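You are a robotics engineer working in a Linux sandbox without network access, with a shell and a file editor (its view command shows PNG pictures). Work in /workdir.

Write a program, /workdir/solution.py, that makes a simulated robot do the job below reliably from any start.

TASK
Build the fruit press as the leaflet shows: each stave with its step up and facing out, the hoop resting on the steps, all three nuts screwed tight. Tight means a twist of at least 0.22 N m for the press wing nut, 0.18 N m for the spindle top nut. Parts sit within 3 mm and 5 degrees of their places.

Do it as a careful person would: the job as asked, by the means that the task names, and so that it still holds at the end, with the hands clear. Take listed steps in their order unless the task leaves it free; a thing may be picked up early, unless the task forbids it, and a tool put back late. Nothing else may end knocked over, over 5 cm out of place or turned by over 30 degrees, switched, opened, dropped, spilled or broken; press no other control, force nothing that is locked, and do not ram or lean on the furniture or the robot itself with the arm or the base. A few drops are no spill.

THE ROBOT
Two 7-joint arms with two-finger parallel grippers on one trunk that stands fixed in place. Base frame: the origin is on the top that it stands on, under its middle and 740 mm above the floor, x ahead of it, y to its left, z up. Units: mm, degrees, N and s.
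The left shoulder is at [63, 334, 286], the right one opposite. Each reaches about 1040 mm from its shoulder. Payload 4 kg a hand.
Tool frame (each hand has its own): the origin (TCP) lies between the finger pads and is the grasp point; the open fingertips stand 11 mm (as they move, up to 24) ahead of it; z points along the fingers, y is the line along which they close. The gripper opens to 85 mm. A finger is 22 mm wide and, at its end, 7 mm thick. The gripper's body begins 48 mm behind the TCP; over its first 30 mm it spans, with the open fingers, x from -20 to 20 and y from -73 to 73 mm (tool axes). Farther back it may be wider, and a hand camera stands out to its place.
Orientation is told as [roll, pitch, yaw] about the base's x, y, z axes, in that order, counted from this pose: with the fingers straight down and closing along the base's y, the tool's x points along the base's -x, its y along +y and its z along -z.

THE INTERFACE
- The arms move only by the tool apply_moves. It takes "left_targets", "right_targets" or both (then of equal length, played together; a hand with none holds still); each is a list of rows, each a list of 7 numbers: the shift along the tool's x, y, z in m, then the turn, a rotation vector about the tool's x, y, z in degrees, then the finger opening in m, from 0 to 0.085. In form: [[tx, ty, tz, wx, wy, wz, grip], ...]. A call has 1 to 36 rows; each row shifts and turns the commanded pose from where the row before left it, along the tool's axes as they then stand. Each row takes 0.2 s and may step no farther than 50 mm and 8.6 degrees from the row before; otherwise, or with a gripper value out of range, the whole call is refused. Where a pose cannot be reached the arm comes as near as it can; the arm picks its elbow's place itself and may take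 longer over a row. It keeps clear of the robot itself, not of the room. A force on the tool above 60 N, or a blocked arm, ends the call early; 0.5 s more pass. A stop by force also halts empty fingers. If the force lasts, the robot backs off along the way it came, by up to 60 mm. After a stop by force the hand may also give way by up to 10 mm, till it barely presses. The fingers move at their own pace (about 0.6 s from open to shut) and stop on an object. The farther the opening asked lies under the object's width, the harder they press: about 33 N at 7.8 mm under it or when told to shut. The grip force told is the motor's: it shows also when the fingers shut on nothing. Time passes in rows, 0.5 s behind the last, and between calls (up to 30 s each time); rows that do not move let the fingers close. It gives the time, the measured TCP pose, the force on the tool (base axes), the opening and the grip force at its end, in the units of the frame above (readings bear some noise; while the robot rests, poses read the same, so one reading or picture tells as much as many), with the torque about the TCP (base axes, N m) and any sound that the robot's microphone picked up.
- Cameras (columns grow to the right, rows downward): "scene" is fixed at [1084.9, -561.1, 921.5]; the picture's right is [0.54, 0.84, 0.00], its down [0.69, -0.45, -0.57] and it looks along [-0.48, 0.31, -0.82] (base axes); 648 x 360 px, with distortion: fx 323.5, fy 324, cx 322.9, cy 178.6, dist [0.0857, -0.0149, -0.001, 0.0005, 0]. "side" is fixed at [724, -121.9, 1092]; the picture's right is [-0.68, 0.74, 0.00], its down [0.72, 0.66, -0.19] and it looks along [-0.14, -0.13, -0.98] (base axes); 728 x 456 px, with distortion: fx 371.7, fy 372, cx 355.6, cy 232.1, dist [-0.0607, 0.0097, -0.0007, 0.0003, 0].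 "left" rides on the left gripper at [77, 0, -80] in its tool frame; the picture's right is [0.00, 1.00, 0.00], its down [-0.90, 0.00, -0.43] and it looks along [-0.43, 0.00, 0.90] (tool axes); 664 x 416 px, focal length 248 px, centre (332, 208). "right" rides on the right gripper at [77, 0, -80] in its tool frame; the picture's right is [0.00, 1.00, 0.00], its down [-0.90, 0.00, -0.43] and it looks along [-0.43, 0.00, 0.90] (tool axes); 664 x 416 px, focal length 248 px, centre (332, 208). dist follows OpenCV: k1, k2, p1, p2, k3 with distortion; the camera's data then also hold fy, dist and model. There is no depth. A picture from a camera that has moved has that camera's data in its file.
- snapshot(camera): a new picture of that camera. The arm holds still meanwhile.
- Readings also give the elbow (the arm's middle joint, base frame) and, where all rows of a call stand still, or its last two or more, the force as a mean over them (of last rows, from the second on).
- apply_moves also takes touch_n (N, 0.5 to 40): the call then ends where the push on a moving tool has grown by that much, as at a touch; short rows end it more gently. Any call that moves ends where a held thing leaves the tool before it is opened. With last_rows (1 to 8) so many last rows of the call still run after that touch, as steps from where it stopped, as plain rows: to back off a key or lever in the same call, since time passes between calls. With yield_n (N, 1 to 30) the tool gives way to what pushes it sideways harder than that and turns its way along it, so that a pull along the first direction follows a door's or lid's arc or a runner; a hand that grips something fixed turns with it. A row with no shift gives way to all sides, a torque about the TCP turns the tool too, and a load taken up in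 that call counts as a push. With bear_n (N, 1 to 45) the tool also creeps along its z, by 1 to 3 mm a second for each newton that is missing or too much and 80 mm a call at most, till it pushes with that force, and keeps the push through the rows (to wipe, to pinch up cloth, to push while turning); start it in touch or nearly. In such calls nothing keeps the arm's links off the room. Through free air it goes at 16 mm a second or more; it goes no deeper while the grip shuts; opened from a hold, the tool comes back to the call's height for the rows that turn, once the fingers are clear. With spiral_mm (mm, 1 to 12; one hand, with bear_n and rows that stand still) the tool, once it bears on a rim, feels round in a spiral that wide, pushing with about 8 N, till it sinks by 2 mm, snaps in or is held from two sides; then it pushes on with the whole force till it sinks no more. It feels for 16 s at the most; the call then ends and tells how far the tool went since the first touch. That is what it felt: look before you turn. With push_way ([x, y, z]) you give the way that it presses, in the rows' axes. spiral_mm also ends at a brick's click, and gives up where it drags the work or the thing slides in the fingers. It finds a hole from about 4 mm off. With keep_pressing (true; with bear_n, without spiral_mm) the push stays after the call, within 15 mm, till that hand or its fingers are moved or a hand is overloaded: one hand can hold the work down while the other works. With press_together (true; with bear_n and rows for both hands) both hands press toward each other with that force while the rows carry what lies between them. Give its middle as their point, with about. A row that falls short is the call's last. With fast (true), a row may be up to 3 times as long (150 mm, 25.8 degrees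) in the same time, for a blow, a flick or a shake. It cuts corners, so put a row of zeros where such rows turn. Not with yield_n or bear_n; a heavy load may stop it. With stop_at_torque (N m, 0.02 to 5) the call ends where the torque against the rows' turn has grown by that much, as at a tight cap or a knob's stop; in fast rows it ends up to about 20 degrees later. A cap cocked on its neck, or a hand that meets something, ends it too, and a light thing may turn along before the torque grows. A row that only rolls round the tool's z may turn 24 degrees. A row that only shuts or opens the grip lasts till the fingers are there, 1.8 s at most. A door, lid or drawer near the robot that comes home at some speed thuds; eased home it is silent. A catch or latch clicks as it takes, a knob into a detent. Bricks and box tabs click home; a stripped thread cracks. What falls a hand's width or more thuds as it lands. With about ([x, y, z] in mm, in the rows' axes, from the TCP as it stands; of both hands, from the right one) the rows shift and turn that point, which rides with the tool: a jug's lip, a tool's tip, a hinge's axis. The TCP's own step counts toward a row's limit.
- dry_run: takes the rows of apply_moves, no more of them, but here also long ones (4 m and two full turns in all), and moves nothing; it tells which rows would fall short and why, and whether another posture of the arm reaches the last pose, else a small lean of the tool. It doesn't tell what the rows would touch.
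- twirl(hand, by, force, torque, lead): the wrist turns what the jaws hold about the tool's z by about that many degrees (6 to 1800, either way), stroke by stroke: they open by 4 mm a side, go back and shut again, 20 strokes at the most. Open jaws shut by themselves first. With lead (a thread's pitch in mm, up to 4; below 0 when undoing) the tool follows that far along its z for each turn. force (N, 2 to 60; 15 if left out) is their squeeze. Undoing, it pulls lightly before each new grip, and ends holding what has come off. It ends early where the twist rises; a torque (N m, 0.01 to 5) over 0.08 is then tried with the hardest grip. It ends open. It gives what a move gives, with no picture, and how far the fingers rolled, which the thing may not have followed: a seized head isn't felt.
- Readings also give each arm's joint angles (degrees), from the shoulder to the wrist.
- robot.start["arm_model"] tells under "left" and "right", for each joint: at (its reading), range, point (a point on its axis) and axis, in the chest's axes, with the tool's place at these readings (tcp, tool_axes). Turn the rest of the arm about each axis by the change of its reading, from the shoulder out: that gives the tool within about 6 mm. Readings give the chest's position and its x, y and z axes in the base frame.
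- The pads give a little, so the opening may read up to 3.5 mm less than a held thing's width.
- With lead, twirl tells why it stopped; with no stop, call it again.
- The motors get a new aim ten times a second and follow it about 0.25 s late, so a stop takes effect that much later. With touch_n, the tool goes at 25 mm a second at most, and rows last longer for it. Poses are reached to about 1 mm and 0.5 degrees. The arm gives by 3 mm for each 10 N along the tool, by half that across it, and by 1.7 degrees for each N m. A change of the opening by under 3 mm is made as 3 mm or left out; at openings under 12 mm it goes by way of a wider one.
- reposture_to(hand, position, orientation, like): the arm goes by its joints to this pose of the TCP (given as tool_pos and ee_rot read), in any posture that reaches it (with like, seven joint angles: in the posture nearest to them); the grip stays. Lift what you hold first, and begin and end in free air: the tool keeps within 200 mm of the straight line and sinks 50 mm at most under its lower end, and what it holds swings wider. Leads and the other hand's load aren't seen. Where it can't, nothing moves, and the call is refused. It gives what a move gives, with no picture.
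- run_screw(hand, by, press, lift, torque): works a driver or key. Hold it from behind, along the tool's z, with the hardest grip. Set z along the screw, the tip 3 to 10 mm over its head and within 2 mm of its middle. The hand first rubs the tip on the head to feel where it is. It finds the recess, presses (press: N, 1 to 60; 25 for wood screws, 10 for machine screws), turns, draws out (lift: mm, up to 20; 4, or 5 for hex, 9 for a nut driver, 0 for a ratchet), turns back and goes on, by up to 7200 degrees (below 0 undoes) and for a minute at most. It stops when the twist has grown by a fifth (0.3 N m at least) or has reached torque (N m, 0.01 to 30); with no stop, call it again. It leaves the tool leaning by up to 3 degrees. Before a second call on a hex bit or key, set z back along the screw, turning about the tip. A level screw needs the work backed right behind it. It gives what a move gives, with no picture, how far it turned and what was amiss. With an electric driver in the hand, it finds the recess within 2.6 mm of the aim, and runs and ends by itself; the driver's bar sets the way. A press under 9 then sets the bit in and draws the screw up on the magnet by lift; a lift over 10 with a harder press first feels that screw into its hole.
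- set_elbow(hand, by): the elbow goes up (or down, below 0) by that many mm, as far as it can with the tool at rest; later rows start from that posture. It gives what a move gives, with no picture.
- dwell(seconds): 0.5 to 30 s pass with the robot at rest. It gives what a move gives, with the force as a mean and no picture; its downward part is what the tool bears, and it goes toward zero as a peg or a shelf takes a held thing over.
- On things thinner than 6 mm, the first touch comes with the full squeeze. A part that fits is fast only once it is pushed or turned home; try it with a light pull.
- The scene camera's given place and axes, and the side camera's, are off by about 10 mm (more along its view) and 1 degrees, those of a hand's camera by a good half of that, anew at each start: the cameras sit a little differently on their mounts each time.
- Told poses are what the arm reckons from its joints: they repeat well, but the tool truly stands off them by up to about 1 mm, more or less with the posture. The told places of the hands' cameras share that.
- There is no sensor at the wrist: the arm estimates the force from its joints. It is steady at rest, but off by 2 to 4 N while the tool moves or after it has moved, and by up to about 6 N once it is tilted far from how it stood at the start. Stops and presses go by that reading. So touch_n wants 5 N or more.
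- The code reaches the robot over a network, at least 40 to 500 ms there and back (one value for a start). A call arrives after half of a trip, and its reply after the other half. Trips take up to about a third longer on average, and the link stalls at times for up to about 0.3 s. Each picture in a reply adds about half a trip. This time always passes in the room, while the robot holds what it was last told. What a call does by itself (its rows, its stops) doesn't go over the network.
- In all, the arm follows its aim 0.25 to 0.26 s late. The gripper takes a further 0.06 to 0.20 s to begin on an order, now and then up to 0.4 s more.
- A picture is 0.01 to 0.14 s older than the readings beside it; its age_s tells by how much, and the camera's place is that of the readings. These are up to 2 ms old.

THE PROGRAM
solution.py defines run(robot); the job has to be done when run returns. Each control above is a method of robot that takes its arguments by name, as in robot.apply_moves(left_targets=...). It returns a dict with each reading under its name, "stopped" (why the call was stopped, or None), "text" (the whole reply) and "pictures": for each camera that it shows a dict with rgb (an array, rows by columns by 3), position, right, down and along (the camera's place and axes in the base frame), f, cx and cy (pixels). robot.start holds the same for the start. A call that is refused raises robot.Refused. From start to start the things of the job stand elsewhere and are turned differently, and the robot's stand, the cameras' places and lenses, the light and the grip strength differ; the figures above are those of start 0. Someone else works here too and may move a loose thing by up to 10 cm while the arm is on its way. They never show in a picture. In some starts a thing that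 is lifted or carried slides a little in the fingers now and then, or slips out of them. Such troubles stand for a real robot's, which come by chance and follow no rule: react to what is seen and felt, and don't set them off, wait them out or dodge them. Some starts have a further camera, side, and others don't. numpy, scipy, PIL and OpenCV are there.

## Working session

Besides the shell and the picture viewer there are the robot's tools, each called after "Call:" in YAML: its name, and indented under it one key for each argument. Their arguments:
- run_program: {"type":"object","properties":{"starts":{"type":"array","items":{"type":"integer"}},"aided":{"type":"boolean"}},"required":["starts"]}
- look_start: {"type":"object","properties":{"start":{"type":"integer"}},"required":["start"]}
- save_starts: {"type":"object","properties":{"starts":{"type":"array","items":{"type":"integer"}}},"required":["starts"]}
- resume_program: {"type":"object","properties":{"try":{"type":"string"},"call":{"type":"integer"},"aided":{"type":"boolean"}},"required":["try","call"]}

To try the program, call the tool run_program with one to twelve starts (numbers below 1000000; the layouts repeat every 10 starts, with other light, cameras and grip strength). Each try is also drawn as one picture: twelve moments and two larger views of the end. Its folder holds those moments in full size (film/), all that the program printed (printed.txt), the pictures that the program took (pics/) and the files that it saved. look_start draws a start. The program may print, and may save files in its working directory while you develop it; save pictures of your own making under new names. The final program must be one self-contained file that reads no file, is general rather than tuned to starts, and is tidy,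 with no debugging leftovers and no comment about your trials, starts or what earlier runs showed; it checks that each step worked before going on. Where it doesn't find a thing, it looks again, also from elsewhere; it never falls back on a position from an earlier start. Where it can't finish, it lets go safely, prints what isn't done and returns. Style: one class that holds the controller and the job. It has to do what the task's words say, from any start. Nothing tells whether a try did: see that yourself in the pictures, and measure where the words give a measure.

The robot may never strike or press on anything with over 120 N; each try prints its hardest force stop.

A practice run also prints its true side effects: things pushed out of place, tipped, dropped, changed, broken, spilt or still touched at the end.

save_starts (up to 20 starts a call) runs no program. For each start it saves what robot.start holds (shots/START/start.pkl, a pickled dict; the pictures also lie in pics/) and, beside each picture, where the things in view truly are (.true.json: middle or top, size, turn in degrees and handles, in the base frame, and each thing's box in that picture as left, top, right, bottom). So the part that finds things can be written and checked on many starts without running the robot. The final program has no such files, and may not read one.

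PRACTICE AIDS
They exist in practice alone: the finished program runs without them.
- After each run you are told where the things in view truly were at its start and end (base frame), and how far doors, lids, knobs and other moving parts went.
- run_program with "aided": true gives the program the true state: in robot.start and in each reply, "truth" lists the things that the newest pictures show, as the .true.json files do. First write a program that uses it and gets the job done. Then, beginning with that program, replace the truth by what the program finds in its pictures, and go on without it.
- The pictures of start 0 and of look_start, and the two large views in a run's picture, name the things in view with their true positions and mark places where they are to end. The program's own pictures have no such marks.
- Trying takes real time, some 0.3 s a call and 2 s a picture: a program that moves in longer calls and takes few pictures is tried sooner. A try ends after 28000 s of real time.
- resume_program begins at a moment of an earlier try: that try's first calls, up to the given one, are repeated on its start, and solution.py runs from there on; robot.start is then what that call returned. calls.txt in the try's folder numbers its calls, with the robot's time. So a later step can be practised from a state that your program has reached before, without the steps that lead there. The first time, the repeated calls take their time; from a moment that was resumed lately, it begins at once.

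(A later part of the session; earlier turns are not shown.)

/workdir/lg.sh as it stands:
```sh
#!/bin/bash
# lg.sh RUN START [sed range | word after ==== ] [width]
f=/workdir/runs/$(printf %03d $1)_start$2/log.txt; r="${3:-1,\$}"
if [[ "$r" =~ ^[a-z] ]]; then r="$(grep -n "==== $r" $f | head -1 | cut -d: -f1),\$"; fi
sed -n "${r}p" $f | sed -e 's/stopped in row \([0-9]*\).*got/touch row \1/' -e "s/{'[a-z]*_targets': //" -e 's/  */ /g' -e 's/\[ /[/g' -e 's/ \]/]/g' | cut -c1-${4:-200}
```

```bash
cd /workdir && ./lg.sh 21 49 hoop 210 | head -60; cat runs/021_start49/printed.txt | uniq -c
```

```text
==== hoop: call 377, t878.6, real 1448 s, cpu 182 s, 195 MB
#378 t883.2 l peek.travel 12 at [232. -198.5 141.8] [4.1 12.7 -148.5] F [2.1 -0.6 0.] Tz -0.01 gap 24.0 0.1 J [77 42 -4 77 18 62 -120]
#379 t884.8 l travel.set_fingers 1 at [232.3 -198.2 142.1] [4.1 12.7 -148.8] F [1.3 -0.2 1.] Tz -0.09 gap 85.2 0.2 J [77 42 -4 78 18 62 -119]
#380 snap v117
#381 t889.1 l peek.travel 12 at [217.5 -192.4 137.8] [-18.8 7.1 113.6] F [1.3 -0.1 1.2] Tz -0.02 gap 85.2 0.1 J [71 43 -23 83 40 64 -44]
#382 snap v118
 examine hoop 0.14 n474 by [1.8, 1.7, -1.2] [0.6, 0.7, 0.0]
 match hoop near [264, -192, 13] 1t 0.00 n0 [246.9, -169.3, -18.0] rpy [0.0, 0.0, 0.0] 0.1s
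 match hoop near [264, -192, 13] 184t 0.08 n369 [255.0, -202.2, 6.3] rpy [76.9, 0.3, 141.9] 1.4s
EXAMINED hoop False None
#383 t898.4 l peek.travel 27 at [545.1 560.9 161.3] [0. 27.2 119.9] F [0.8 -1.5 3.9] Tz -0.07 gap 85.2 0.0 J [-33 41 13 81 -38 70 120]
#384 snap v119
#385 t902.1 l peek.travel 9 at [530.3 580.2 145.6] [37.4 15.3 -168.1] F [1.6 -1.9 2.6] Tz -0.08 gap 85.2 0.0 J [-37 48 21 81 -53 81 70]
#386 snap v120
 examine hoop 0.07 n356 by [-0.4, 0.5, 0.3] [0.9, -0.3, 0.0]
 match hoop near [576, 506, 44] 1t 0.11 n473 [551.1, 521.7, 12.9] rpy [-3.0, 10.4, -0.3] 0.1s
 match hoop near [576, 506, 44] 184t 0.05 n560 [554.2, 513.8, 19.7] rpy [47.7, 0.0, -169.4] 1.3s
 match hoop near [494, 556, 10] 1t 0.10 n438 [505.5, 561.6, 14.5] rpy [0.2, 2.7, 0.0] 0.1s
 match hoop near [494, 556, 10] 184t 0.12 n379 [485.4, 563.7, 8.9] rpy [104.1, 0.3, 30.2] 1.3s
EXAMINED hoop False None
#387 t911.8 l peek.travel 22 at [632.7 212.6 152.2] [10. -0.2 153.4] F [1.9 -2.2 2.5] Tz -0.17 gap 85.2 0.2 J [15 48 19 65 -24 75 32]
#388 snap v121
#389 t918.4 l peek.travel 23 at [645.2 149.7 145.6] [18.9 7. 6.3] F [2.6 1.2 1.5] Tz 0.0 gap 85.2 0.1 J [23 64 -2 33 15 99 151]
#390 snap v122
 examine hoop 0.21 n186 by [-5.1, -3.2, -2.2] [-4.6, 3.6, 0.0]
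 match hoop near [624, 190, 21] 1t 0.14 n194 [612.3, 181.9, 11.7] rpy [-2.7, 0.7, 0.1] 0.1s
 match hoop near [624, 190, 21] 184t 0.21 n163 [614.6, 184.1, 7.2] rpy [2.8, 0.9, 60.2] 0.8s
 match hoop near [626, 180, 10] 1t 0.19 n161 [616.2, 184.2, 3.8] rpy [1.1, -1.1, -0.0] 0.1s
 match hoop near [626, 180, 10] 184t 0.20 n172 [616.2, 184.0, 36.4] rpy [174.1, 2.8, -60.5] 0.8s
EXAMINED hoop False None
#391 t922.7 l overview.travel 1 at [627.4 157.8 150.8] [18.8 6.9 6.3] F [3.9 -0.4 0.3] Tz 0.15 gap 85.2 0.1 J [23 59 -2 42 15 94 150]
#392 t924.9 l overview.travel 3 at [598.5 170.3 250.9] [18.7 6.9 6.3] F [1.6 -0.2 0.] Tz 0.05 gap 85.2 0.0 J [23 50 -1 42 14 103 152]
#393 t927.0 l overview.travel 3 at [558.7 188.3 340.7] [18.7 6.9 6.3] F [1.7 0.1 -0.2] Tz 0.14 gap 85.2 0.1 J [23 42 -1 42 14 111 154]
Setback with the hoop: found no clear way for the hand.
#394 t930.0 l overview.travel 1 at [558.9 188.2 340.2] [18.8 7. 6.3] F [1.9 0.1 0.6] Tz 0.14 gap 85.2 0.0 J [23 42 -1 42 15 111 154]
#395 t931.7 l overview.travel 1 at [558.9 188.2 340.2] [18.8 7. 6.3] F [1.8 -0.2 0.4] Tz 0.13 gap 85.2 0.0 J [23 42 -1 42 15 111 154]
#396 t933.3 l overview.travel 1 at [558.9 188.2 340.2] [18.8 7. 6.3] F [1.8 0. 0.5] Tz 0.13 gap 85.2 0.1 J [23 42 -1 42 15 111 154]
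Setback with the hoop: found no clear way for the hand.
#397 t936.3 l overview.travel 1 at [558.9 188.2 340.2] [18.8 7. 6.3] F [1.9 -0.2 0.5] Tz 0.13 gap 85.2 0.1 J [23 42 -1 42 15 111 154]
#398 t937.9 l overview.travel 1 at [558.9 188.2 340.2] [18.8 7. 6.3] F [1.7 -0.1 0.5] Tz 0.12 gap 85.2 0.1 J [23 42 -1 42 15 111 154]
#399 t939.7 l overview.travel 1 at [558.9 188.2 340.2] [18.8 7. 6.3] F [1.8 -0.1 0.3] Tz 0.14 gap 85.2 0.0 J [23 42 -1 42 15 111 154]
Setback with the hoop: found no clear way for the hand.
#400 t942.9 l overview.travel 1 at [558.9 188.2 340.2] [18.8 7. 6.3] F [1.8 -0.2 0.4] Tz 0.13 gap 85.2 0.0 J [23 42 -1 42 15 111 154]
#401 t944.6 l overview.travel 1 at [558.9 188.2 340.2] [18.8 7. 6.3] F [1.8 -0.1 0.3] Tz 0.14 gap 85.2 0.1 J [23 42 -1 42 15 111 154]
#402 t946.3 l overview.travel 1 at [558.9 188.2 340.2] [18.8 7. 6.3] F [1.8 0. 0.5] Tz 0.11 gap 85.2 0.0 J [23 42 -1 42 15 111 154]
Setback with the hoop: found no clear way for the hand.
#403 t949.4 l overview.travel 1 at [558.9 188.2 340.2] [18.8 7. 6.3] F [1.8 -0.1 0.5] Tz 0.11 gap 85.2 0.0 J [23 42 -1 42 15 111 154]
#404 t951.1 l overview.travel 1 at [558.9 188.2 340.2] [18.8 7. 6.3] F [1.9 -0.2 0.5] Tz 0.14 gap 85.2 0.0 J [23 42 -1 42 15 111 154]
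#405 t952.8 l overview.travel 1 at [558.9 188.2 340.2] [18.8 7. 6.3] F [1.7 -0.1 0.5] Tz 0.12 gap 85.2 0.0 J [23 42 -1 42 15 111 154]
Setback with the hoop: found no clear way for the hand.
#406 t955.9 l overview.travel 1 at [558.9 188.2 340.2] [18.8 7. 6.3] F [1.8 -0.1 0.5] Tz 0.13 gap 85.2 0.2 J [23 42 -1 42 15 111 154]
#407 t957.7 l overview.travel 1 at [558.9 188.2 340.2] [18.8 7. 6.3] F [1.7 -0.2 0.5] Tz 0.11 gap 85.2 0.1 J [23 42 -1 42 15 111 154]
#408 t959.4 l overview.travel 1 at [558.9 188.2 340.2] [18.8 7. 6.3] F [1.8 -0.1 0.6] Tz 0.12 gap 85.2 0.1 J [23 42 -1 42 15 111 154]
Setback with the hoop: found no clear way for the hand.
#409 t962.5 l overview.travel 1 at [558.9 188.2 340.2] [18.8 7. 6.3] F [1.6 -0.1 0.4] Tz 0.12 gap 85.2 0.1 J [23 42 -1 42 15 111 154]
#410 t964.2 l overview.travel 1 at [558.9 188.2 340.2] [18.8 7. 6.3] F [1.6 -0.2 0.2] Tz 0.13 gap 85.2 0.0 J [23 42 -1 42 15 111 154]
#411 t965.8 l overview.travel 1 at [558.9 188.2 340.2] [18.8 7. 6.3] F [1.7 -0.1 0.4] Tz 0.12 gap 85.2 0.0 J [23 42 -1 42 15 111 154]
Setback with the hoop: found no clear way for the hand.
#412 t968.8 l overview.travel 1 at [558.9 188.2 340.2] [18.8 7. 6.3] F [1.7 0. 0.5] Tz 0.13 gap 85.2 0.1 J [23 42 -1 42 15 111 154]
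#413 t970.5 l overview.travel 1 at [558.9 188.2 340.2] [18.8 7. 6.3] F [1.7 0. 0.4] Tz 0.13 gap 85.2 0.0 J [23 42 -1 42 15 111 154]
      2 Leaving out a picture: found no clear way for the hand.
      1 Setback with the ring: it slipped out of the fingers.
      1 Setback with the ring: no grip brings it to its place.
      1 Setback with the stave: the hand was stopped on its way.
     12 Looking from elsewhere: found no clear way for the hand.
     12 Setback with the hoop: found no clear way for the hand.
      1 Giving up: the hoop would not go in.
      1 Not in place: hoop, plunger, beam, wing nut, wing nut, bar, top nut.
```

```bash
cd /workdir && cat cov.py | head -70; cat fake.py; ./lg.sh 21 49 1,75 190
```

```text
"""planner coverage at the nut stage"""
import sys; sys.argv=sys.argv; 
from fake import *
def world(n,upto='wing nut'):
    d=Seer(Fake(n)); d.world=parse(open(f'/workdir/worlds/{n}.txt').read()); d.place_all(d.fixtures); d.place_all([p for p in d.parts if not p.carrier])
    for s,T in zip(d.staves,d.ring.seat@SLOTS): s.seat=T
    for p in d.parts:
        if p.name==upto: break
        p.carrier=d.base; d.set_pose(p,d.base.pose@p.seat)
    for h in HANDS:
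        d.robot.q[h]=rest_posture(d.arms[h])[0]; d.robot.T[h]=rest_pose(d.arms[h]); d.aims[h]=rest_pose(d.arms[h])
    d.readings=d.robot.reply(); return d
def picks(d,p):
    out=[]
    for h in HANDS:
        r=d.rate_places(h,p,[p.pose],np.ones(len(p.grips),bool)).scores[0]
        W=np.array([g.width for g in p.grips])
        out.append(h[0]+' '+' '.join(f'w{w}:{(r[W==w]>-np.inf).sum()}/{r[W==w].max():.1f}' for w in dict.fromkeys(W) if (r[W==w]>-np.inf).any()))
    return ' | '.join(out)
if __name__=='__main__':
  for n in map(int,sys.argv[1:]):
    d=world(n)
    if n==1: d.upper_parts[4].pose=parse('\n   a [319.4, -147.4, 17.0] rpy [91.0, 18.0, 57.3]')['a'][0]
    for p in d.upper_parts[3:5]:
        builtins.print(n,show(p.pose),picks(d,p))
        try: d.plan(p)
        except RuntimeError as e: builtins.print('   FAIL',e)
"""kinematics-only stand-in for the robot with perfect sight, to catch mistakes before a try"""
import sys, pickle, os, re, numpy as np
os.makedirs('/tmp/fake',exist_ok=True); os.chdir('/tmp/fake')
sys.path.insert(0,'/workdir'); import solution as S
from solution import *
class Fake:
    Refused=ValueError; width=20
    def __init__(s,n):
        s.start=pickle.load(open(f'/workdir/shots/{n}/start.pkl','rb')); s.r=dict(s.start)
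        s.arm={h:S.make_arm(s.start,h) for h in S.HANDS}; s.q={h:np.array(s.start[h+'_joint angles']) for h in S.HANDS}
        s.T={h:S.arm_chain(s.arm[h],s.q[h][None])[0][0] for h in S.HANDS}; s.t=0
    def reply(s,text=''):
        r=dict(s.r); r['text']=text; r['clock']=round(s.t,1); r['stopped']=None
        for h in S.HANDS:
            T=S.arm_chain(s.arm[h],s.q[h][None])[0][0]; r[h+'_tool_pos']=T[:3,3].tolist(); r[h+'_joint angles']=s.q[h].tolist()
            r[h+'_ee_rot']=Rotation.from_matrix((T@S.DOWN)[:3,:3]).as_euler('xyz',degrees=True).tolist()
        return r
    def apply_moves(s,**k):
        for h in S.HANDS:
            rows=k.get(h+'_targets',[]); assert len(rows)<=36
            for r in rows:
                assert np.linalg.norm(r[:3])<=.05 and (np.linalg.norm(r[3:6])<=8.6 or (abs(r[5])<=24 and np.abs(r[:5]).max()<1e-6)) and 0<=r[6]<=.085,r
                s.T[h]=s.T[h]@S.shift(*np.array(r[:3])*1000)@S.turn(r[3:6]); s.q[h]=S.follow(s.arm[h],s.q[h][None],s.T[h][None],3)[0]; on=r[6]*1000<s.width-3
                s.r[h+'_finger_gap']=s.width if on else r[6]*1000; s.r[h+'_finger_force']=33 if on else 0; s.t+=.2
                if S.leeway(s.arm[h],s.q[h][None])[0]<0: print('   !! leeway',s.q[h])
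        s.t+=.7; return s.reply()
    def twirl(s,**k): return s.reply('rose to the torque asked for')
    def reposture_to(s,hand,position,orientation,like):
        s.T[hand]=S.shift(*position)@S.turn(S.Z,orientation[2])@S.turn(S.Y,orientation[1])@S.turn(S.X,orientation[0])@S.DOWN; s.q[hand]=S.follow(s.arm[hand],np.array([like]),s.T[hand][None],6)[0]; return s.reply()
    def snapshot(s,camera):
        P=dict(s.start['pictures'][camera])
        C=s.T[camera]@S.CAMERA; P.update(position=C[:3,3],right=C[:3,0],down=C[:3,1],along=C[:3,2],rgb=P['rgb']*0)
        return {'pictures':{camera:P},'text':'','stopped':None}
class Seer(Dev):
    def calibrate(s,views): s.place_all(s.fixtures)
    def find_fixtures(s,views): pass
    def find_parts(s,views):
        if s.ring.pose is None: s.place_all([p for p in s.parts if not p.carrier])
    def place_all(s,things):
        for t in things:
            s.set_pose(t,s.world[t.name].pop(0)); t.leads=[t.pose]
    def grasp(s,at,grip): s.robot.width=grip.width; return super().grasp(at,grip)
    def set_fingers(s,o):
        r=super().set_fingers(o); return r
    def let_go(s,*a): super().let_go(*a); s.robot.width=0
    def land(s,b): s.slide(s.carry_to(lifted(s.base.pose@b,7))); return True
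    def wedge_tight(s,nut): s.robot.width=27; return super().wedge_tight(nut)
    def screw(s,nut): super().screw(nut); s.robot.width=0
def fit(s,T,*a,**k): return Record(pose=T,share=.6,count=100)
def match(thing,s,point,*a): return Record(pose=thing.pose,share=.1,count=100)
def search(s,poses,*a): return Record(pose=poses[0],share=.1,count=100)
S.fit,S.match,S.search=fit,match,search
def parse(text):
    w={}
    for m in re.finditer(r'\n   ([a-z ]+) \[(.*?)\] rpy \[(.*?)\]',text):
        T=shift(*eval(m.group(2))); T[:3,:3]=Rotation.from_euler('xyz',eval(m.group(3)),degrees=True).as_matrix(); w.setdefault(m.group(1),[]).append(T)
    return w
if __name__=='__main__':
    n=int(sys.argv[1]); d=Seer(Fake(n)); d.world=parse(open(f'/workdir/worlds/{n}.txt').read()); d.build()
#1 t2.7 r first_survey.travel 2 at [433.8 -155. 400.] [0. -0.1 0.] F [1.8 0.5 0.6] Tz 0.14 gap 85.2 0.1 J [1 16 -34 73 9 93 146]
#2 t4.2 l first_survey.travel 3 at [436.9 140.9 400.9] [-0.1 0. -0.1] F [0.8 -1.1 0.6] Tz 0.07 gap 85.2 0.1 J [4 18 -33 71 9 94 145]
#3 t5.4 l overview.travel 1 at [436.7 141.4 399.9] [0. 0.1 0.] F [0.7 -1.4 0.5] Tz 0.07 gap 85.2 0.0 J [4 18 -33 71 10 94 145]
#4 t7.2 l overview.travel 1 at [436.7 141.4 399.9] [0. 0.1 0.] F [0.7 -1.3 0.5] Tz 0.08 gap 85.2 0.1 J [4 18 -33 71 10 94 145]
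#5 t8.8 l overview.travel 1 at [436.7 141.4 399.9] [0. 0.1 0.] F [0.7 -1.4 0.4] Tz 0.08 gap 85.2 0.2 J [4 18 -33 71 10 94 145]
#6 t10.5 l overview.travel 1 at [436.7 141.4 399.9] [0. 0.1 0.] F [0.9 -1.3 0.6] Tz 0.05 gap 85.2 0.1 J [4 18 -33 71 10 94 145]
#7 t12.0 l overview.travel 1 at [437.2 141.5 419.8] [-0.1 0.1 0.] F [1.9 -1.2 0.2] Tz -0.07 gap 85.2 0.0 J [5 18 -33 67 10 98 145]
Leaving out a picture: found no clear way for the hand.
#8 t14.1 l overview.travel 1 at [437.1 141.5 419.6] [0. 0.1 0.] F [1.8 -1.2 0.4] Tz -0.06 gap 85.2 0.1 J [5 18 -33 67 10 98 145]
#9 t16.5 l overview.travel 7 at [353.7 -25.6 384.4] [0.1 25.3 45.1] F [0.7 -1.3 1.2] Tz 0.01 gap 85.2 0.0 J [16 24 -30 70 -13 89 92]
#10 snap v000
#11 t23.3 l change_to.travel 22 at [388.3 563.6 399.5] [-0.3 0. -145.] F [1.4 -1.6 1.] Tz -0.03 gap 85.2 0.1 J [-24 12 16 76 -3 92 4]
#12 t25.9 l change_to.swing_to at [388.2 564.8 400.5] [-0.2 0. -145.] F [2.5 -1.7 0.9] Tz -0.02 gap 85.2 0.0 J [-32 12 4 76 -1 92 2]
#13 t27.1 r overview.travel 1 at [433.7 -154.9 399.8] [0. 0. 0.] F [1.8 0.6 0.6] Tz 0.13 gap 85.2 0.1 J [1 16 -34 73 9 93 146]
#14 t33.0 r overview.travel 25 at [301.3 66.3 383.5] [0.3 25.6 164.7] F [-0.7 0.2 -0.8] Tz 0.29 gap 85.2 0.2 J [65 19 -15 75 30 89 -96]
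#15 snap v001
#16 t38.7 r overview.travel 20 at [354.4 24.9 384.3] [0.2 25.6 -45.] F [0.7 -1.5 0.3] Tz 0.04 gap 85.2 0.0 J [7 28 -46 70 -6 88 86]
#17 snap v002
#18 t43.4 r overview.travel 15 at [570. -97.6 378.5] [-0.4 45.3 -155.4] F [0.2 -1.8 -0.1] Tz 0.41 gap 85.2 0.1 J [8 7 -18 103 5 25 -4]
#19 snap v003
#20 t47.4 r overview.travel 9 at [477.9 -407.6 383.7] [0. 25.7 -105.4] F [0.5 -0.4 0.5] Tz 0.21 gap 85.2 0.1 J [-55 21 -40 77 -12 87 92]
#21 snap v004
#22 t50.9 r overview.travel 8 at [377.3 -220. 396.4] [0.2 10.5 -160.2] F [2. -2.3 -0.3] Tz 0.12 gap 85.2 0.1 J [-52 -8 -59 94 -9 80 13]
#23 snap v005
#24 t58.4 r travel.swing_to at [499.4 -340.5 384.7] [-0.3 25.5 105.] F [0.1 1. 0.7] Tz 0.07 gap 85.2 0.0 J [14 15 -2 80 26 86 -94]
#25 t59.5 r overview.travel 1 at [499.4 -340.5 384.8] [-0.3 25.4 105.] F [0.1 1. 0.7] Tz 0.05 gap 85.2 0.1 J [14 15 -2 80 26 86 -94]
#26 snap v006
 match base near [372, 142, 30] 36t 0.51 n2654 [367.3, 130.3, 0.0] rpy [0.0, 0.0, 44.3] 5.9s
 match rack near [608, 290, 8] 45t 0.18 n3679 [508.6, 386.5, 0.0] rpy [0.0, 0.0, 47.5] 8.3s
 match rack near [203, -142, 8] 45t 0.52 n5929 [199.6, -118.7, 0.0] rpy [0.0, 0.0, 45.7] 10.6s
 match mat near [608, 290, 8] 36t 0.64 n859 [613.2, 286.8, 0.0] rpy [0.0, 0.0, 45.1] 2.5s
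 match leaflet near [578, 221, 132] 60t 0.21 n417 [627.8, 341.3, 0.0] rpy [0.0, 0.0, 78.0] 6.8s
 match leaflet near [248, -169, 132] 60t 0.21 n504 [82.4, -113.3, 0.0] rpy [0.0, 0.0, -119.8] 13.0s
 refit base 0.51 n2654 by [0.0, -0.0, 0.0] [0.0, 0.0, 0.0]
 refit rack 0.52 n5923 by [-0.0, 0.0, 0.0] [0.0, 0.0, 0.0]
 refit base 0.54 n2650 by [-0.3, -0.1, 0.0] [0.0, 0.0, -0.0]
 refit rack 0.56 n5931 by [-0.1, -0.0, 0.0] [0.0, 0.0, -0.0]
 refit base 0.56 n2654 by [-0.0, 0.0, 0.0] [0.0, 0.0, -0.1]
 refit rack 0.58 n5932 by [0.1, 0.0, 0.0] [0.0, 0.0, -0.0]
 refit base 0.56 n2654 by [-0.1, 0.0, 0.0] [0.0, 0.0, -0.0]
 refit rack 0.58 n5922 by [-0.0, 0.0, 0.0] [0.0, 0.0, 0.0]
#27 t82.8 r overview.travel 1 at [499.7 -340.5 400.1] [-0.3 25.4 104.9] F [0.2 -2.2 1.1] Tz 0.2 gap 85.2 0.0 J [14 15 -2 78 26 88 -92]
#28 t84.5 r overview.travel 1 at [499.6 -340.6 399.7] [-0.3 25.4 105.] F [0.1 -2.2 1.1] Tz 0.2 gap 85.2 0.0 J [14 15 -2 78 26 88 -92]
#29 t86.4 r overview.travel 1 at [499.6 -340.6 399.7] [-0.3 25.4 105.] F [0.1 -2.2 1.1] Tz 0.2 gap 85.2 0.0 J [14 15 -2 78 26 88 -92]
#30 t88.2 r overview.travel 1 at [499.6 -340.6 399.7] [-0.3 25.4 105.] F [0. -2.2 1.1] Tz 0.21 gap 85.2 0.2 J [14 15 -2 78 26 88 -92]
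#31 t90.1 r overview.travel 1 at [499.8 -340.5 420.5] [-0.3 25.4 105.] F [0.7 -1.2 0.5] Tz 0.06 gap 85.2 0.1 J [14 15 -2 74 26 92 -91]
Leaving out a picture: found no clear way for the hand.
#32 t98.4 r overview.travel 32 at [251.3 89.1 384.] [-0.1 25.5 -30.2] F [0.7 -0.2 -0.9] Tz 0.21 gap 85.2 0.0 J [29 25 -34 70 -12 89 90]
#33 snap v007
#34 t103.1 r overview.travel 15 at [491.6 26. 378.9] [-0.1 45.6 -140.] F [-0.5 -2.3 0.4] Tz 0.36 gap 85.2 0.1 J [30 6 -10 104 1 24 0]
#35 snap v008
#36 t107.0 r overview.travel 9 at [483. -296.8 385.5] [0.5 25.8 -89.8] F [1.2 -1.3 -2.2] Tz 0.21 gap 85.2 0.1 J [-29 18 -22 78 -19 89 99]
#37 snap v009
#38 t110.4 r overview.travel 8 at [337.6 -141.5 396.5] [0.2 10.8 -145.1] F [3.5 -1.5 -1.2] Tz 0.11 gap 85.2 0.1 J [-22 -6 -49 95 -6 79 9]
#39 snap v010
#40 t114.6 r overview.travel 13 at [486.1 -227.7 384.4] [-0.2 25.7 119.8] F [1.3 0. -0.3] Tz -0.02 gap 85.2 0.0 J [3 19 -41 80 37 92 -104]
#41 snap v011
 match leaflet near [218, -169, 132] 60t 0.21 n355 [166.0, -93.1, 0.0] rpy [0.0, 0.0, 168.3] 7.0s
 match leaflet near [578, 251, 132] 60t 0.27 n266 [696.9, 286.9, 0.0] rpy [0.0, 0.0, 72.5] 2.2s
 match ring near [149, -77, 22] 20t 0.13 n1321 [155.8, -69.5, 25.6] rpy [-1.8, 2.9, 72.6] 6.3s
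 match ring near [545, 344, 10] 20t 0.23 n364 [553.6, 331.4, 9.7] rpy [-1.1, -0.4, 45.0] 2.2s
 match ring near [781, 332, 22] 20t 0.06 n593 [750.1, 360.4, 9.3] rpy [5.2, 7.3, 116.2] 3.1s
 match hoop near [583, 545, 22] 1t 0.10 n299 [576.5, 506.1, 31.0] rpy [1.7, -3.3, 0.0] 0.4s
 match hoop near [259, -199, 10] 1t 0.11 n652 [264.0, -191.6, -16.0] rpy [2.0, -0.3, -0.0] 0.9s
 match hoop near [655, 197, 10] 1t 0.00 n0 [624.0, 189.8, -21.0] rpy [0.0, 0.0, 0.0] 0.3s
 match plunger near [743, 371, 10] 1t 0.63 n163 [741.9, 364.3, 4.4] rpy [2.4, -0.6, -0.0] 0.2s
 match wing nut near [211, -184, 10] 27t 0.65 n389 [213.2, -186.7, 17.2] rpy [94.7, -1.9, 61.8] 1.6s
 match wing nut near [356, -114, 22] 27t 0.51 n655 [355.3, -116.4, 8.3] rpy [0.6, -0.8, 46.2] 2.1s
 match bar near [294, -215, 10] 108t 0.66 n680 [296.8, -215.7, 6.4] rpy [9.6, 0.3, 56.6] 3.6s
 match top nut near [110, -119, 10] 19t 0.24 n244 [126.3, -119.2, 26.1] rpy [-93.6, 0.1, -20.2] 2.3s
 match top nut near [176, -171, 22] 19t 0.24 n237 [183.0, -171.6, 28.1] rpy [85.0, -0.0, 41.9] 2.4s
 match top nut near [154, -83, 10] 19t 0.21 n175 [167.3, -96.6, 23.2] rpy [88.1, -0.1, -104.6] 2.4s
 match top nut near [80, -53, 10] 19t 0.18 n92 [78.9, -48.0, 8.3] rpy [93.6, -0.1, 62.8] 2.4s
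 match top nut near [509, 350, 10] 19t 0.56 n166 [511.2, 377.1, 13.9] rpy [-96.5, -2.5, -137.9] 0.6s
WORLD 
```

```bash
cd /workdir && ./lg.sh 21 41 wing 200 | grep -v "refit\|snap\|peek\.\|check_hold\|set_fingers\|run_down\|align" | cut -c1-200 | head -130
```

```text
==== wing nut: call 313, t623.5, real 954 s, cpu 104 s, 200 MB
 examine wing nut 0.58 n313 by [-3.2, -0.2, 0.8] [0.3, -11.0, 0.9]
 match wing nut near [203, -226, 17] 27t 0.61 n285 [202.1, -235.6, 17.5] rpy [91.8, 18.4, -166.2] 0.5s
 match wing nut near [203, -226, 17] 954t 0.63 n316 [202.2, -236.1, 16.9] rpy [-92.8, -22.7, 14.3] 4.3s
EXAMINED wing nut True [202.2, -236.1, 18.5] rpy [-92.8, -22.7, 14.3]
PLAN wing nut left final False score -0.9 w22.0R grip [14.1, -17.7, 7.0] rpy [115.3, -43.2, 1.0] tilt 16->16 to [383.2, 45.5, 16.5] rpy [-92.8, -22.7, 14.3] 4.7s
#319 t649.4 r change_to.travel 35 at [387.9 -564.9 399.1] [0.1 -0.1 144.9] F [-0.3 1.7 0.4] Tz -0.1 gap 85.1 0.0 J [-1 15 48 77 -11 93 12]
#320 t652.2 r change_to.swing_to at [387.3 -564.7 400.3] [0.3 -0.1 145.] F [-0.2 0.4 0.1] Tz 0.01 gap 85.1 0.1 J [-34 12 2 75 0 92 1]
#321 t658.5 l travel.swing_to at [190.2 -158.6 339.9] [8.1 -13.9 59.] F [1.2 -0.6 -1.1] Tz -0.09 gap 23.7 0.0 J [76 41 -2 43 5 112 43]
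#322 t660.4 l fetch.travel 7 at [206.5 -227.7 95.7] [8.1 -13.9 59.1] F [0.1 -0.7 1.2] Tz -0.05 gap 23.7 0.0 J [76 60 -2 50 5 86 41]
#325 t664.2 l fetch.grasp 4 10 at [206.2 -228.5 39.7] [8.9 -14.2 57.6] F [0.3 -0.8 1.1] Tz 0.01 gap 29.6 0.1 J [76 64 -2 51 6 82 42]
#327 t666.5 l advance.fetch 2 at [205.9 -228.4 70.2] [8.9 -14.2 57.6] F [0.5 0.9 1.2] Tz 0.03 gap 16.8 37.4 J [76 62 -2 50 6 85 42]
#329 t670.0 l set_down.travel 13 at [387.9 54.9 71.] [8.3 -14.5 58.6] F [-0.1 -0.5 -0.1] Tz 0.0 gap 16.8 37.5 J [49 41 2 97 13 55 64]
#331 t672.0 l advance.set_down 2 6 at [387.6 54.7 36.9] [8.4 -15.2 58.6] F [1.3 -0.1 -0.8] Tz -0.02 gap 16.8 38.0 J [50 45 2 97 14 51 62]
#333 t674.1 l let_go.rise 2 at [387.7 54.1 78.2] [8.3 -15.2 58.6] F [0.8 -0.7 0.6] Tz 0.02 gap 30.1 0.1 J [49 41 1 96 13 56 64]
 examine wing nut 0.75 n317 by [0.1, 3.6, -8.1] [1.1, 3.5, 12.6]
 match wing nut near [381, 55, 16] 27t 0.76 n317 [383.3, 49.3, 8.0] rpy [89.9, 19.0, -153.7] 0.3s
 match wing nut near [381, 55, 16] 954t 0.76 n317 [383.4, 49.3, 8.0] rpy [-89.6, -19.3, 26.3] 7.0s
EXAMINED wing nut True [383.3, 49.3, 8.6] rpy [89.9, 19.0, -153.7]
PLAN wing nut left final False score -21.6 w17.2 grip [0.0, 22.4, 8.6] rpy [-90.0, 0.0, 0.0] tilt 19->0 to [207.7, -257.9, 26.3] rpy [90.0, 0.0, 89.5] 44.1s
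#340 t715.1 l fetch.travel 20 at [372.9 54. 84.7] [-0.4 19.3 -153.8] F [2. -0.6 -0.2] Tz 0.07 gap 26.9 0.1 J [83 37 40 117 -8 30 -69]
#342 t718.0 l fetch.grasp 4 10 at [373. 54.9 30.3] [-0.4 19.2 -153.8] F [1.9 -0.3 1.2] Tz 0.03 gap 26.9 0.1 J [79 43 35 118 -12 21 -68]
#344 t720.1 l advance.fetch 2 at [373.1 54.5 60.9] [-0.1 19. -153.8] F [2.2 1.5 0.3] Tz 0.0 gap 17.9 37.8 J [81 39 38 118 -10 25 -69]
#346 t724.7 l set_down.travel 19 at [215.8 -257.6 79.] [0. -0.5 89.9] F [-0.3 0.3 -0.2] Tz 0.03 gap 17.9 38.4 J [75 53 -1 66 1 62 14]
#348 t726.8 l advance.set_down 2 6 at [215.5 -259. 49.2] [-0.4 0.3 89.9] F [0.5 -1.4 3.9] Tz -0.1 gap 17.9 38.2 J [75 55 -1 68 1 57 14]
#350 t728.9 l let_go.rise 2 at [215.5 -258.2 86.7] [-0.4 0.3 89.9] F [-0.8 -1. -1.3] Tz 0.0 gap 27.2 0.0 J [75 52 -1 67 2 61 14]
 examine wing nut 0.69 n259 by [-0.9, 0.5, -2.3] [0.4, -0.1, -0.1]
 match wing nut near [217, -259, 26] 27t 0.69 n259 [206.3, -258.6, 23.9] rpy [89.8, -0.7, 89.6] 0.3s
 match wing nut near [217, -259, 26] 954t 0.37 n217 [214.3, -251.9, 23.7] rpy [132.6, -44.7, -38.5] 3.7s
EXAMINED wing nut True [206.3, -258.6, 23.9] rpy [90.0, -0.0, 89.6]
PLAN wing nut left final False score -7.2 w42 grip [0.0, 14.2, 23.7] rpy [0.0, -60.0, -90.0] tilt 30->42 to [380.9, 55.2, 2.7] rpy [18.0, 0.0, 120.0] 10.0s
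#357 t749.9 l fetch.travel 6 at [229.3 -258.4 94.5] [0.2 30. -0.4] F [2.2 -2.3 -0.7] Tz -0.22 gap 56.3 0.1 J [50 68 -36 45 5 84 111]
#359 t752.7 l fetch.grasp 4 10 at [229.4 -258.4 38.4] [0.3 29.9 -0.4] F [2.3 -1.9 0.9] Tz -0.15 gap 56.3 0.2 J [50 72 -35 47 6 79 112]
#361 t754.8 l advance.fetch 2 at [228.8 -258. 68.6] [-0.2 30.1 -0.4] F [0.6 -0.6 -0.5] Tz -0.09 gap 41.9 34.2 J [50 70 -35 47 6 80 111]
 slid? 0.78 in tool [0.4, 0.1, -1.9] [-0.1, -2.1, -0.0]
#363 t758.6 l set_down.travel 14 at [377.4 53. 59.6] [0. -40. 29.7] F [-0.6 -1.6 -0.1] Tz 0.04 gap 41.9 33.6 J [78 44 13 116 52 40 36]
#365 t761.0 l advance.set_down 2 6 at [377.9 52.8 28.2] [-0.1 -41.4 29.9] F [0. -1. 1.4] Tz 0.09 gap 41.9 33.2 J [80 49 15 116 55 37 30] 
 >> ["touch row 2"]
#367 t762.9 l let_go.rise 2 at [377.7 53. 68.8] [-0.2 -41.3 30.] F [-0.3 -2. -0.2] Tz 0.2 gap 56.3 0.2 J [79 43 13 116 52 42 36]
 examine wing nut 0.38 n335 by [-1.3, -1.0, -2.9] [2.4, -2.8, -0.8]
 match wing nut near [384, 57, 12] 27t 0.68 n332 [381.6, 54.8, -0.3] rpy [-0.2, 0.7, 121.0] 0.6s
 match wing nut near [384, 57, 12] 954t 0.68 n331 [381.6, 54.8, -0.3] rpy [-0.1, -1.1, -58.9] 5.5s
EXAMINED wing nut True [381.5, 54.9, 0.0] rpy [-0.0, -0.0, -58.9]
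PLAN wing nut left final True score 3.0 w42 grip [0.0, 0.0, 28.9] rpy [0.0, 0.0, 90.0] tilt 0->0 to [479.0, -168.4, 186.0] rpy [0.0, 0.0, 92.5] 3.3s
#374 t780.8 l fetch.travel 16 at [381.3 54.6 83.5] [0.2 0. 30.8] F [2.4 0. -0.6] Tz 0.04 gap 56.3 0.0 J [24 36 -24 108 21 41 89]
#376 t783.6 l fetch.grasp 4 10 at [381.4 54.7 28.1] [0.1 0. 31.] F [0.1 -1. 0.4] Tz -0.1 gap 56.3 0.2 J [27 42 -20 110 25 32 86]
#378 t785.7 l advance.fetch 2 at [381. 55. 59.] [0.1 0. 31.] F [0.4 -1.4 -0.7] Tz -0.06 gap 41.6 34.0 J [25 38 -22 109 23 37 87]
#380 t792.8 l fit_in.travel 31 at [477.8 -169.3 260.6] [0.1 -0.4 -137.8] F [-0.8 0.8 -0.2] Tz -0.01 gap 41.6 33.9 J [53 53 12 31 -10 96 -89]
#382 t794.1 l advance.fit_in 2 at [476.8 -169.5 239.2] [0.3 0.3 -137.3] F [-0.4 -0.2 0.2] Tz 0.15 gap 41.6 33.5 J [54 53 12 36 -10 91 -89]
#384 t795.2 l land.land 1 at [476.9 -169.4 235.9] [0.3 0.3 -137.3] F [-0.7 -1.5 -0.4] Tz -0.13 gap 41.6 34.1 J [54 53 12 37 -10 91 -89]
#385 t797.3 l land.land 9 6 at [476.9 -169.3 222.1] [0.3 0.3 -137.3] F [0.1 -1. 1.4] Tz 0.03 gap 41.6 33.6 J [54 53 12 39 -10 88 -89] 
 >> ["touch row 8"]
LANDED wing nut True calls 2 [-0.2, -0.4, 7.1] [0.2, -0.4, -0.0]
 >> ['stopped in row 3 (left hand): the torque grew by the amount asked; the commanded pose is now the measured one']
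#413 t931.3 l screw.wedge_tight 7 at [477.5 -169.1 215.1] [0.1 0.1 -88.7] F [1.7 0.2 0.7] Tz -0.08 gap 56.3 0.0 J [56 53 19 40 -15 88 -135]
#416 t934.8 l screw.wedge_tight 3 at [477.7 -169.2 215.] [-0.2 0.1 -108.7] F [2.4 -0.9 -0.2] Tz -0.03 gap 56.0 0.1 J [55 54 15 39 -12 88 -116]
#419 t938.4 l screw.wedge_tight 3 at [477.6 -169.1 214.9] [-0.2 0.1 -128.9] F [1.4 0.7 0.2] Tz -0.25 gap 56.0 0.0 J [54 53 12 39 -9 88 -97]
#422 t942.5 l screw.rise 2 at [477.2 -168.3 259.7] [-0.1 0.2 -128.7] F [1.5 -0.2 0.7] Tz 0.05 gap 56.0 0.0 J [53 53 12 31 -10 96 -98]
 off seat wing nut [0. 0. 0.]
==== wing nut: call 422, t942.5, real 1596 s, cpu 166 s, 233 MB
 examine wing nut 0.74 n225 by [-1.0, -0.1, -0.7] [-0.3, -3.7, -0.9]
 match wing nut near [346, -383, 9] 27t 0.74 n258 [350.7, -391.8, 8.0] rpy [91.2, 19.3, -148.5] 0.3s
 match wing nut near [346, -383, 9] 954t 0.76 n214 [350.7, -391.7, 7.9] rpy [-90.5, -20.2, 31.3] 3.5s
EXAMINED wing nut True [350.7, -391.7, 9.1] rpy [-90.5, -20.2, 31.3]
PLAN wing nut left final False score -1.2 w20.0R grip [16.2, -23.7, 7.2] rpy [34.8, -57.1, 88.4] tilt 32->32 to [430.8, 30.1, 10.1] rpy [-90.5, -20.2, -58.7] 4.6s
#429 t961.3 l fetch.travel 5 at [354. -382.4 91.3] [9.5 30.6 108.1] F [0.5 -1.8 -1.4] Tz -0.07 gap 28.5 0.0 J [51 60 -24 63 9 31 9]
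#431 t964.2 l fetch.grasp 4 10 at [354.6 -383. 36.1] [9.4 30.7 107.6] F [0.4 -0.2 1.7] Tz 0.04 gap 28.5 0.0 J [51 64 -24 64 10 26 11]
#434 t967.8 l grasp.rise 2 at [353.8 -382.7 82.] [9.2 30.4 107.5] F [0.7 -1.1 -0.6] Tz -0.16 gap 28.0 0.1 J [51 60 -24 63 9 31 10]
Setback with the wing nut: the fingers did not get hold of it.
 examine wing nut 0.61 n274 by [0.4, -0.8, 0.5] [1.9, -4.3, -10.9]
 match wing nut near [346, -383, 9] 27t 0.58 n226 [351.8, -392.9, 5.7] rpy [91.2, 11.5, -160.8] 0.3s
 match wing nut near [346, -383, 9] 954t 0.70 n279 [351.5, -392.8, 7.6] rpy [90.4, 18.2, -160.5] 3.3s
EXAMINED wing nut True [351.5, -392.8, 8.7] rpy [90.4, 18.2, -160.5]
PLAN wing nut left final False score -1.0 w20.0R grip [-16.4, 22.9, 4.4] rpy [-48.2, 59.4, 81.1] tilt 32->32 to [442.6, 25.8, 9.7] rpy [90.4, 18.2, -160.5] 4.7s
#441 t986.6 l fetch.travel 15 at [359.5 -385.7 90.] [-17.3 -27.2 -85.3] F [1.9 -0.3 -0.2] Tz -0.17 gap 28.0 0.1 J [58 67 5 40 -37 62 -132]
#443 t989.5 l fetch.grasp 4 10 at [358.6 -384.5 34.5] [-17.3 -27.2 -85.5] F [1.8 1.5 0.1] Tz 0.13 gap 28.0 0.1 J [57 71 3 42 -38 57 -128]
#446 t993.1 l grasp.rise 2 at [358. -383.8 79.9] [-16.9 -27.2 -85.6] F [1.6 -2.9 -0.2] Tz -0.13 gap 28.0 0.0 J [58 67 4 42 -37 60 -131]
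Setback with the wing nut: the fingers did not get hold of it.
 examine wing nut 0.65 n315 by [-0.4, 0.9, -1.3] [1.9, -0.9, -14.2]
 match wing nut near [348, -382, 9] 27t 0.64 n304 [350.7, -390.7, 7.3] rpy [88.9, 16.8, -175.9] 0.3s
 match wing nut near [348, -382, 9] 954t 0.66 n314 [350.7, -390.7, 7.4] rpy [-89.2, -19.7, 4.3] 3.2s
EXAMINED wing nut True [350.7, -390.7, 8.7] rpy [-89.2, -19.7, 4.3]
PLAN wing nut left final False score -0.4 w22.0R grip [8.2, -22.0, 6.4] rpy [51.8, -43.7, 67.9] tilt 32->32 to [440.1, 25.3, 9.7] rpy [-89.2, -19.7, 4.3] 5.3s
#453 t1013.8 l fetch.travel 12 at [352.2 -385.2 87.2] [0.2 32. 60.6] F [1.1 -1.3 0.9] Tz -0.22 gap 30.1 0.1 J [47 70 -33 41 3 56 63]
#455 t1016.8 l fetch.grasp 4 10 at [351. -385. 31.4] [0.2 31.9 59.6] F [0.9 -2.6 -0.3] Tz -0.09 gap 29.6 0.1 J [47 75 -33 42 3 53 66]
#457 t1018.9 l advance.fetch 2 at [350.7 -384.4 61.6] [0.2 31.9 59.6] F [1.8 -2.4 0.7] Tz -0.27 gap 19.5 37.7 J [47 72 -33 42 3 55 64]
#459 t1020.9 l set_down.travel 3 at [345.2 -375. 148.5] [0.3 31.8 59.6] F [0.8 -1.2 -0.2] Tz 0.1 gap 19.5 37.7 J [47 65 -34 42 2 62 61]
#460 t1027.3 l set_down.travel 29 at [439.5 31.8 133.] [-0.3 31.6 60.4] F [1. -1.7 -0.3] Tz -0.03 gap 0.0 30.2 J [-4 44 -36 96 -9 49 101] 
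 >> ['heard: thud', 'stopped in row 28 (left hand): the held thing left the tool; the commanded pose is now the measured one']
Setback with the wing nut: the hand was stopped on its way.
#462 t1029.4 l let_go.rise 2 at [439. 31.7 163.3] [-0.4 31.6 60.4] F [2. -1.2 0.1] Tz -0.24 gap 30.1 0.0 J [-4 41 -37 94 -10 53 100]
 examine wing nut 0.01 n316 by [-0.5, 0.5, -0.1] [-0.0, -0.3, 0.4]
 match wing nut near [438, 36, 17] 27t 0.01 n316 [438.2, 28.6, 22.0] rpy [91.3, -0.1, 178.0] 0.3s
 match wing nut near [438, 36, 17] 954t 0.02 n323 [432.1, 38.2, 2.1] rpy [8.5, -17.2, 178.4] 3.2s
 match wing nut near [376, 149, 40] 27t 0.12 n171 [370.8, 160.4, 35.5] rpy [-2.1, -1.6, 107.3] 0.3s
 match wing nut near [376, 149, 40] 954t 0.13 n136 [375.6, 147.9, 52.6] rpy [-172.6, -40.5, 106.9] 4.4s
EXAMINED wing nut False None
#468 t1045.2 l overview.travel 9 at [456.6 90.6 401.3] [21.3 29.7 97.] F [1.9 -0.8 -0.9] Tz -0.11 gap 85.1 0.2 J [-9 29 -34 66 -20 95 66]
#469 t1048.9 l overview.travel 15 at [300.6 -66.4 385.3] [0.4 25.9 -164.7] F [1. 0.6 -1.1] Tz -0.01 gap 85.1 0.1 J [80 18 6 76 24 86 -91]
#471 t1053.6 l overview.travel 20 at [353.9 -24.7 385.6] [0. 25.6 44.9] F [2. -1.6 -1.1] Tz -0.22 gap 85.1 0.0 J [23 23 -17 70 -19 91 96]
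#473 t1057.5 l overview.travel 15 at [569.2 97.9 379.1] [0.1 45.5 155.2] F [-1.3 -0.3 -0.2] Tz 0.18 gap 85.1 0.1 J [27 6 4 104 -3 24 3]
#475 t1061.0 l overview.travel 9 at [478.4 407.6 383.8] [0. 25.5 105.1] F [0.4 -1.1 0.1] Tz -0.06 gap 85.1 0.0 J [-32 17 -5 78 -24 91 103]
#477 t1063.5 l overview.travel 8 at [378. 220. 396.6] [-0.2 10.7 160.1] F [-0.1 1.6 0.2] Tz -0.02 gap 85.1 0.1 J [-19 -5 -34 95 -4 79 6]
#479 t1067.5 l overview.travel 13 at [498.5 340.7 383.7] [0.2 25.5 -105.1] F [-0.7 -0.1 -0.5] Tz -0.06 gap 85.1 0.0 J [-4 17 -28 80 33 89 -100]
 match bar near [193, -356, 10] 108t 0.48 n348 [195.6, -352.7, 4.2] rpy [0.3, 1.2, 81.5] 0.9s
 match top nut near [1137, -62, 22] 19t 0.64 n125 [1134.2, -59.8, 23.5] rpy [91.8, -0.3, 168.4] 0.1s
WORLD 
 base [559.3, -164.7, 0.0] rpy [0.0, 0.0, 2.9] 
 rack [264.9, -224.6, 0.0] rpy [0.0, 0.0, -0.5] 
 mat [845.0, -230.1, 0.0] rpy [0.0, 0.0, -2.1] 
 leaflet [835.7, -30.7, 0.0] rpy [0.0, 0.0, -2.4] 
 ring [559.3, -164.7, 30.0] rpy [0.0, 0.0, 2.9] 
 hoop [559.3, -164.7, 118.0] rpy [0.0, 0.0, 122.9] 
 plunger [559.3, -164.7, 30.0] rpy [0.0, 0.0, -157.1] 
 beam [559.3, -164.7, 170.0] rpy [0.0, 0.0, 2.9] 
 wing nut [477.4, -168.8, 186.0] rpy [0.0, 0.0, 93.9] 
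 wing nut None 
 bar [195.6, -352.5, 4.2] rpy [0.0, 0.0, 81.5] 
 top nut [1134.2, -59.8, 21.4] rpy [90.0, 0.0, 168.4]
#481 t1070.3 l overview.travel 1 at [499. 340.7 399.3] [0.2 25.4 -105.1] F [2.7 -2.1 -0.4] Tz 0.14 gap 85.1 0.1 J [-4 17 -28 77 33 92 -98]
#482 t1074.4 l overview.travel 16 at [188.7 -114.9 384.7] [0.1 25.4 -179.8] F [0.8 -0.4 0.8] Tz 0.18 gap 85.1 0.1 J [59 25 -51 74 44 96 -107]
#484 t1086.2 l travel.swing_to at [250.5 -89.5 385.] [0.2 25.5 30.4] F [0.7 0.7 0.4] Tz -0.09 gap 85.1 0.2 J [49 21 0 71 -25 92 101]
#485 t1087.0 l overview.travel 1 at [250.5 -89.5 385.1] [0.2 25.5 30.4] F [0.7 0.6 0.5] Tz -0.1 gap 85.1 0.0 J [49 21 0 71 -25 92 101]
#487 t1090.7 l overview.travel 15 at [491.3 -26.6 378.8] [0.6 45.4 140.2] F [0.4 -0.8 -1.5] Tz 0.06 gap 85.1 0.1 J [54 6 17 104 -9 25 9]
#489 t1093.3 l overview.travel 9 at [483.1 295.9 384.3] [-0.1 25.9 90.] F [-0.1 -0.9 -1.4] Tz 0.04 gap 85.1 0.1 J [-3 17 15 78 -29 93 108]
#491 t1095.9 l overview.travel 8 at [337.7 141.3 396.4] [0. 10.7 145.1] F [2.3 -1.1 1.1] Tz 0.1 gap 85.1 0.0 J [12 -5 -20 95 -2 79 4]
#493 t1099.2 l overview.travel 13 at [485.7 226.6 384.3] [0. 25.7 -119.9] F [0.5 0.6 0.7] Tz 0.03 gap 85.1 0.1 J [22 16 -13 80 29 87 -97]
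 match wing nut near [9, -485, 22] 27t 0.09 n111 [19.1, -492.1, 33.3] rpy [84.6, -0.8, -124.8] 0.3s
 match wing nut near [907, -531, 22] 27t 0.11 n457 [901.8, -537.9, 34.7] rpy [89.4, -4.3, 139.8] 0.3s
 match bar near [193, -352, 10] 108t 0.69 n1226 [195.9, -351.4, 6.0] rpy [1.0, -1.4, 170.5] 2.0s
```

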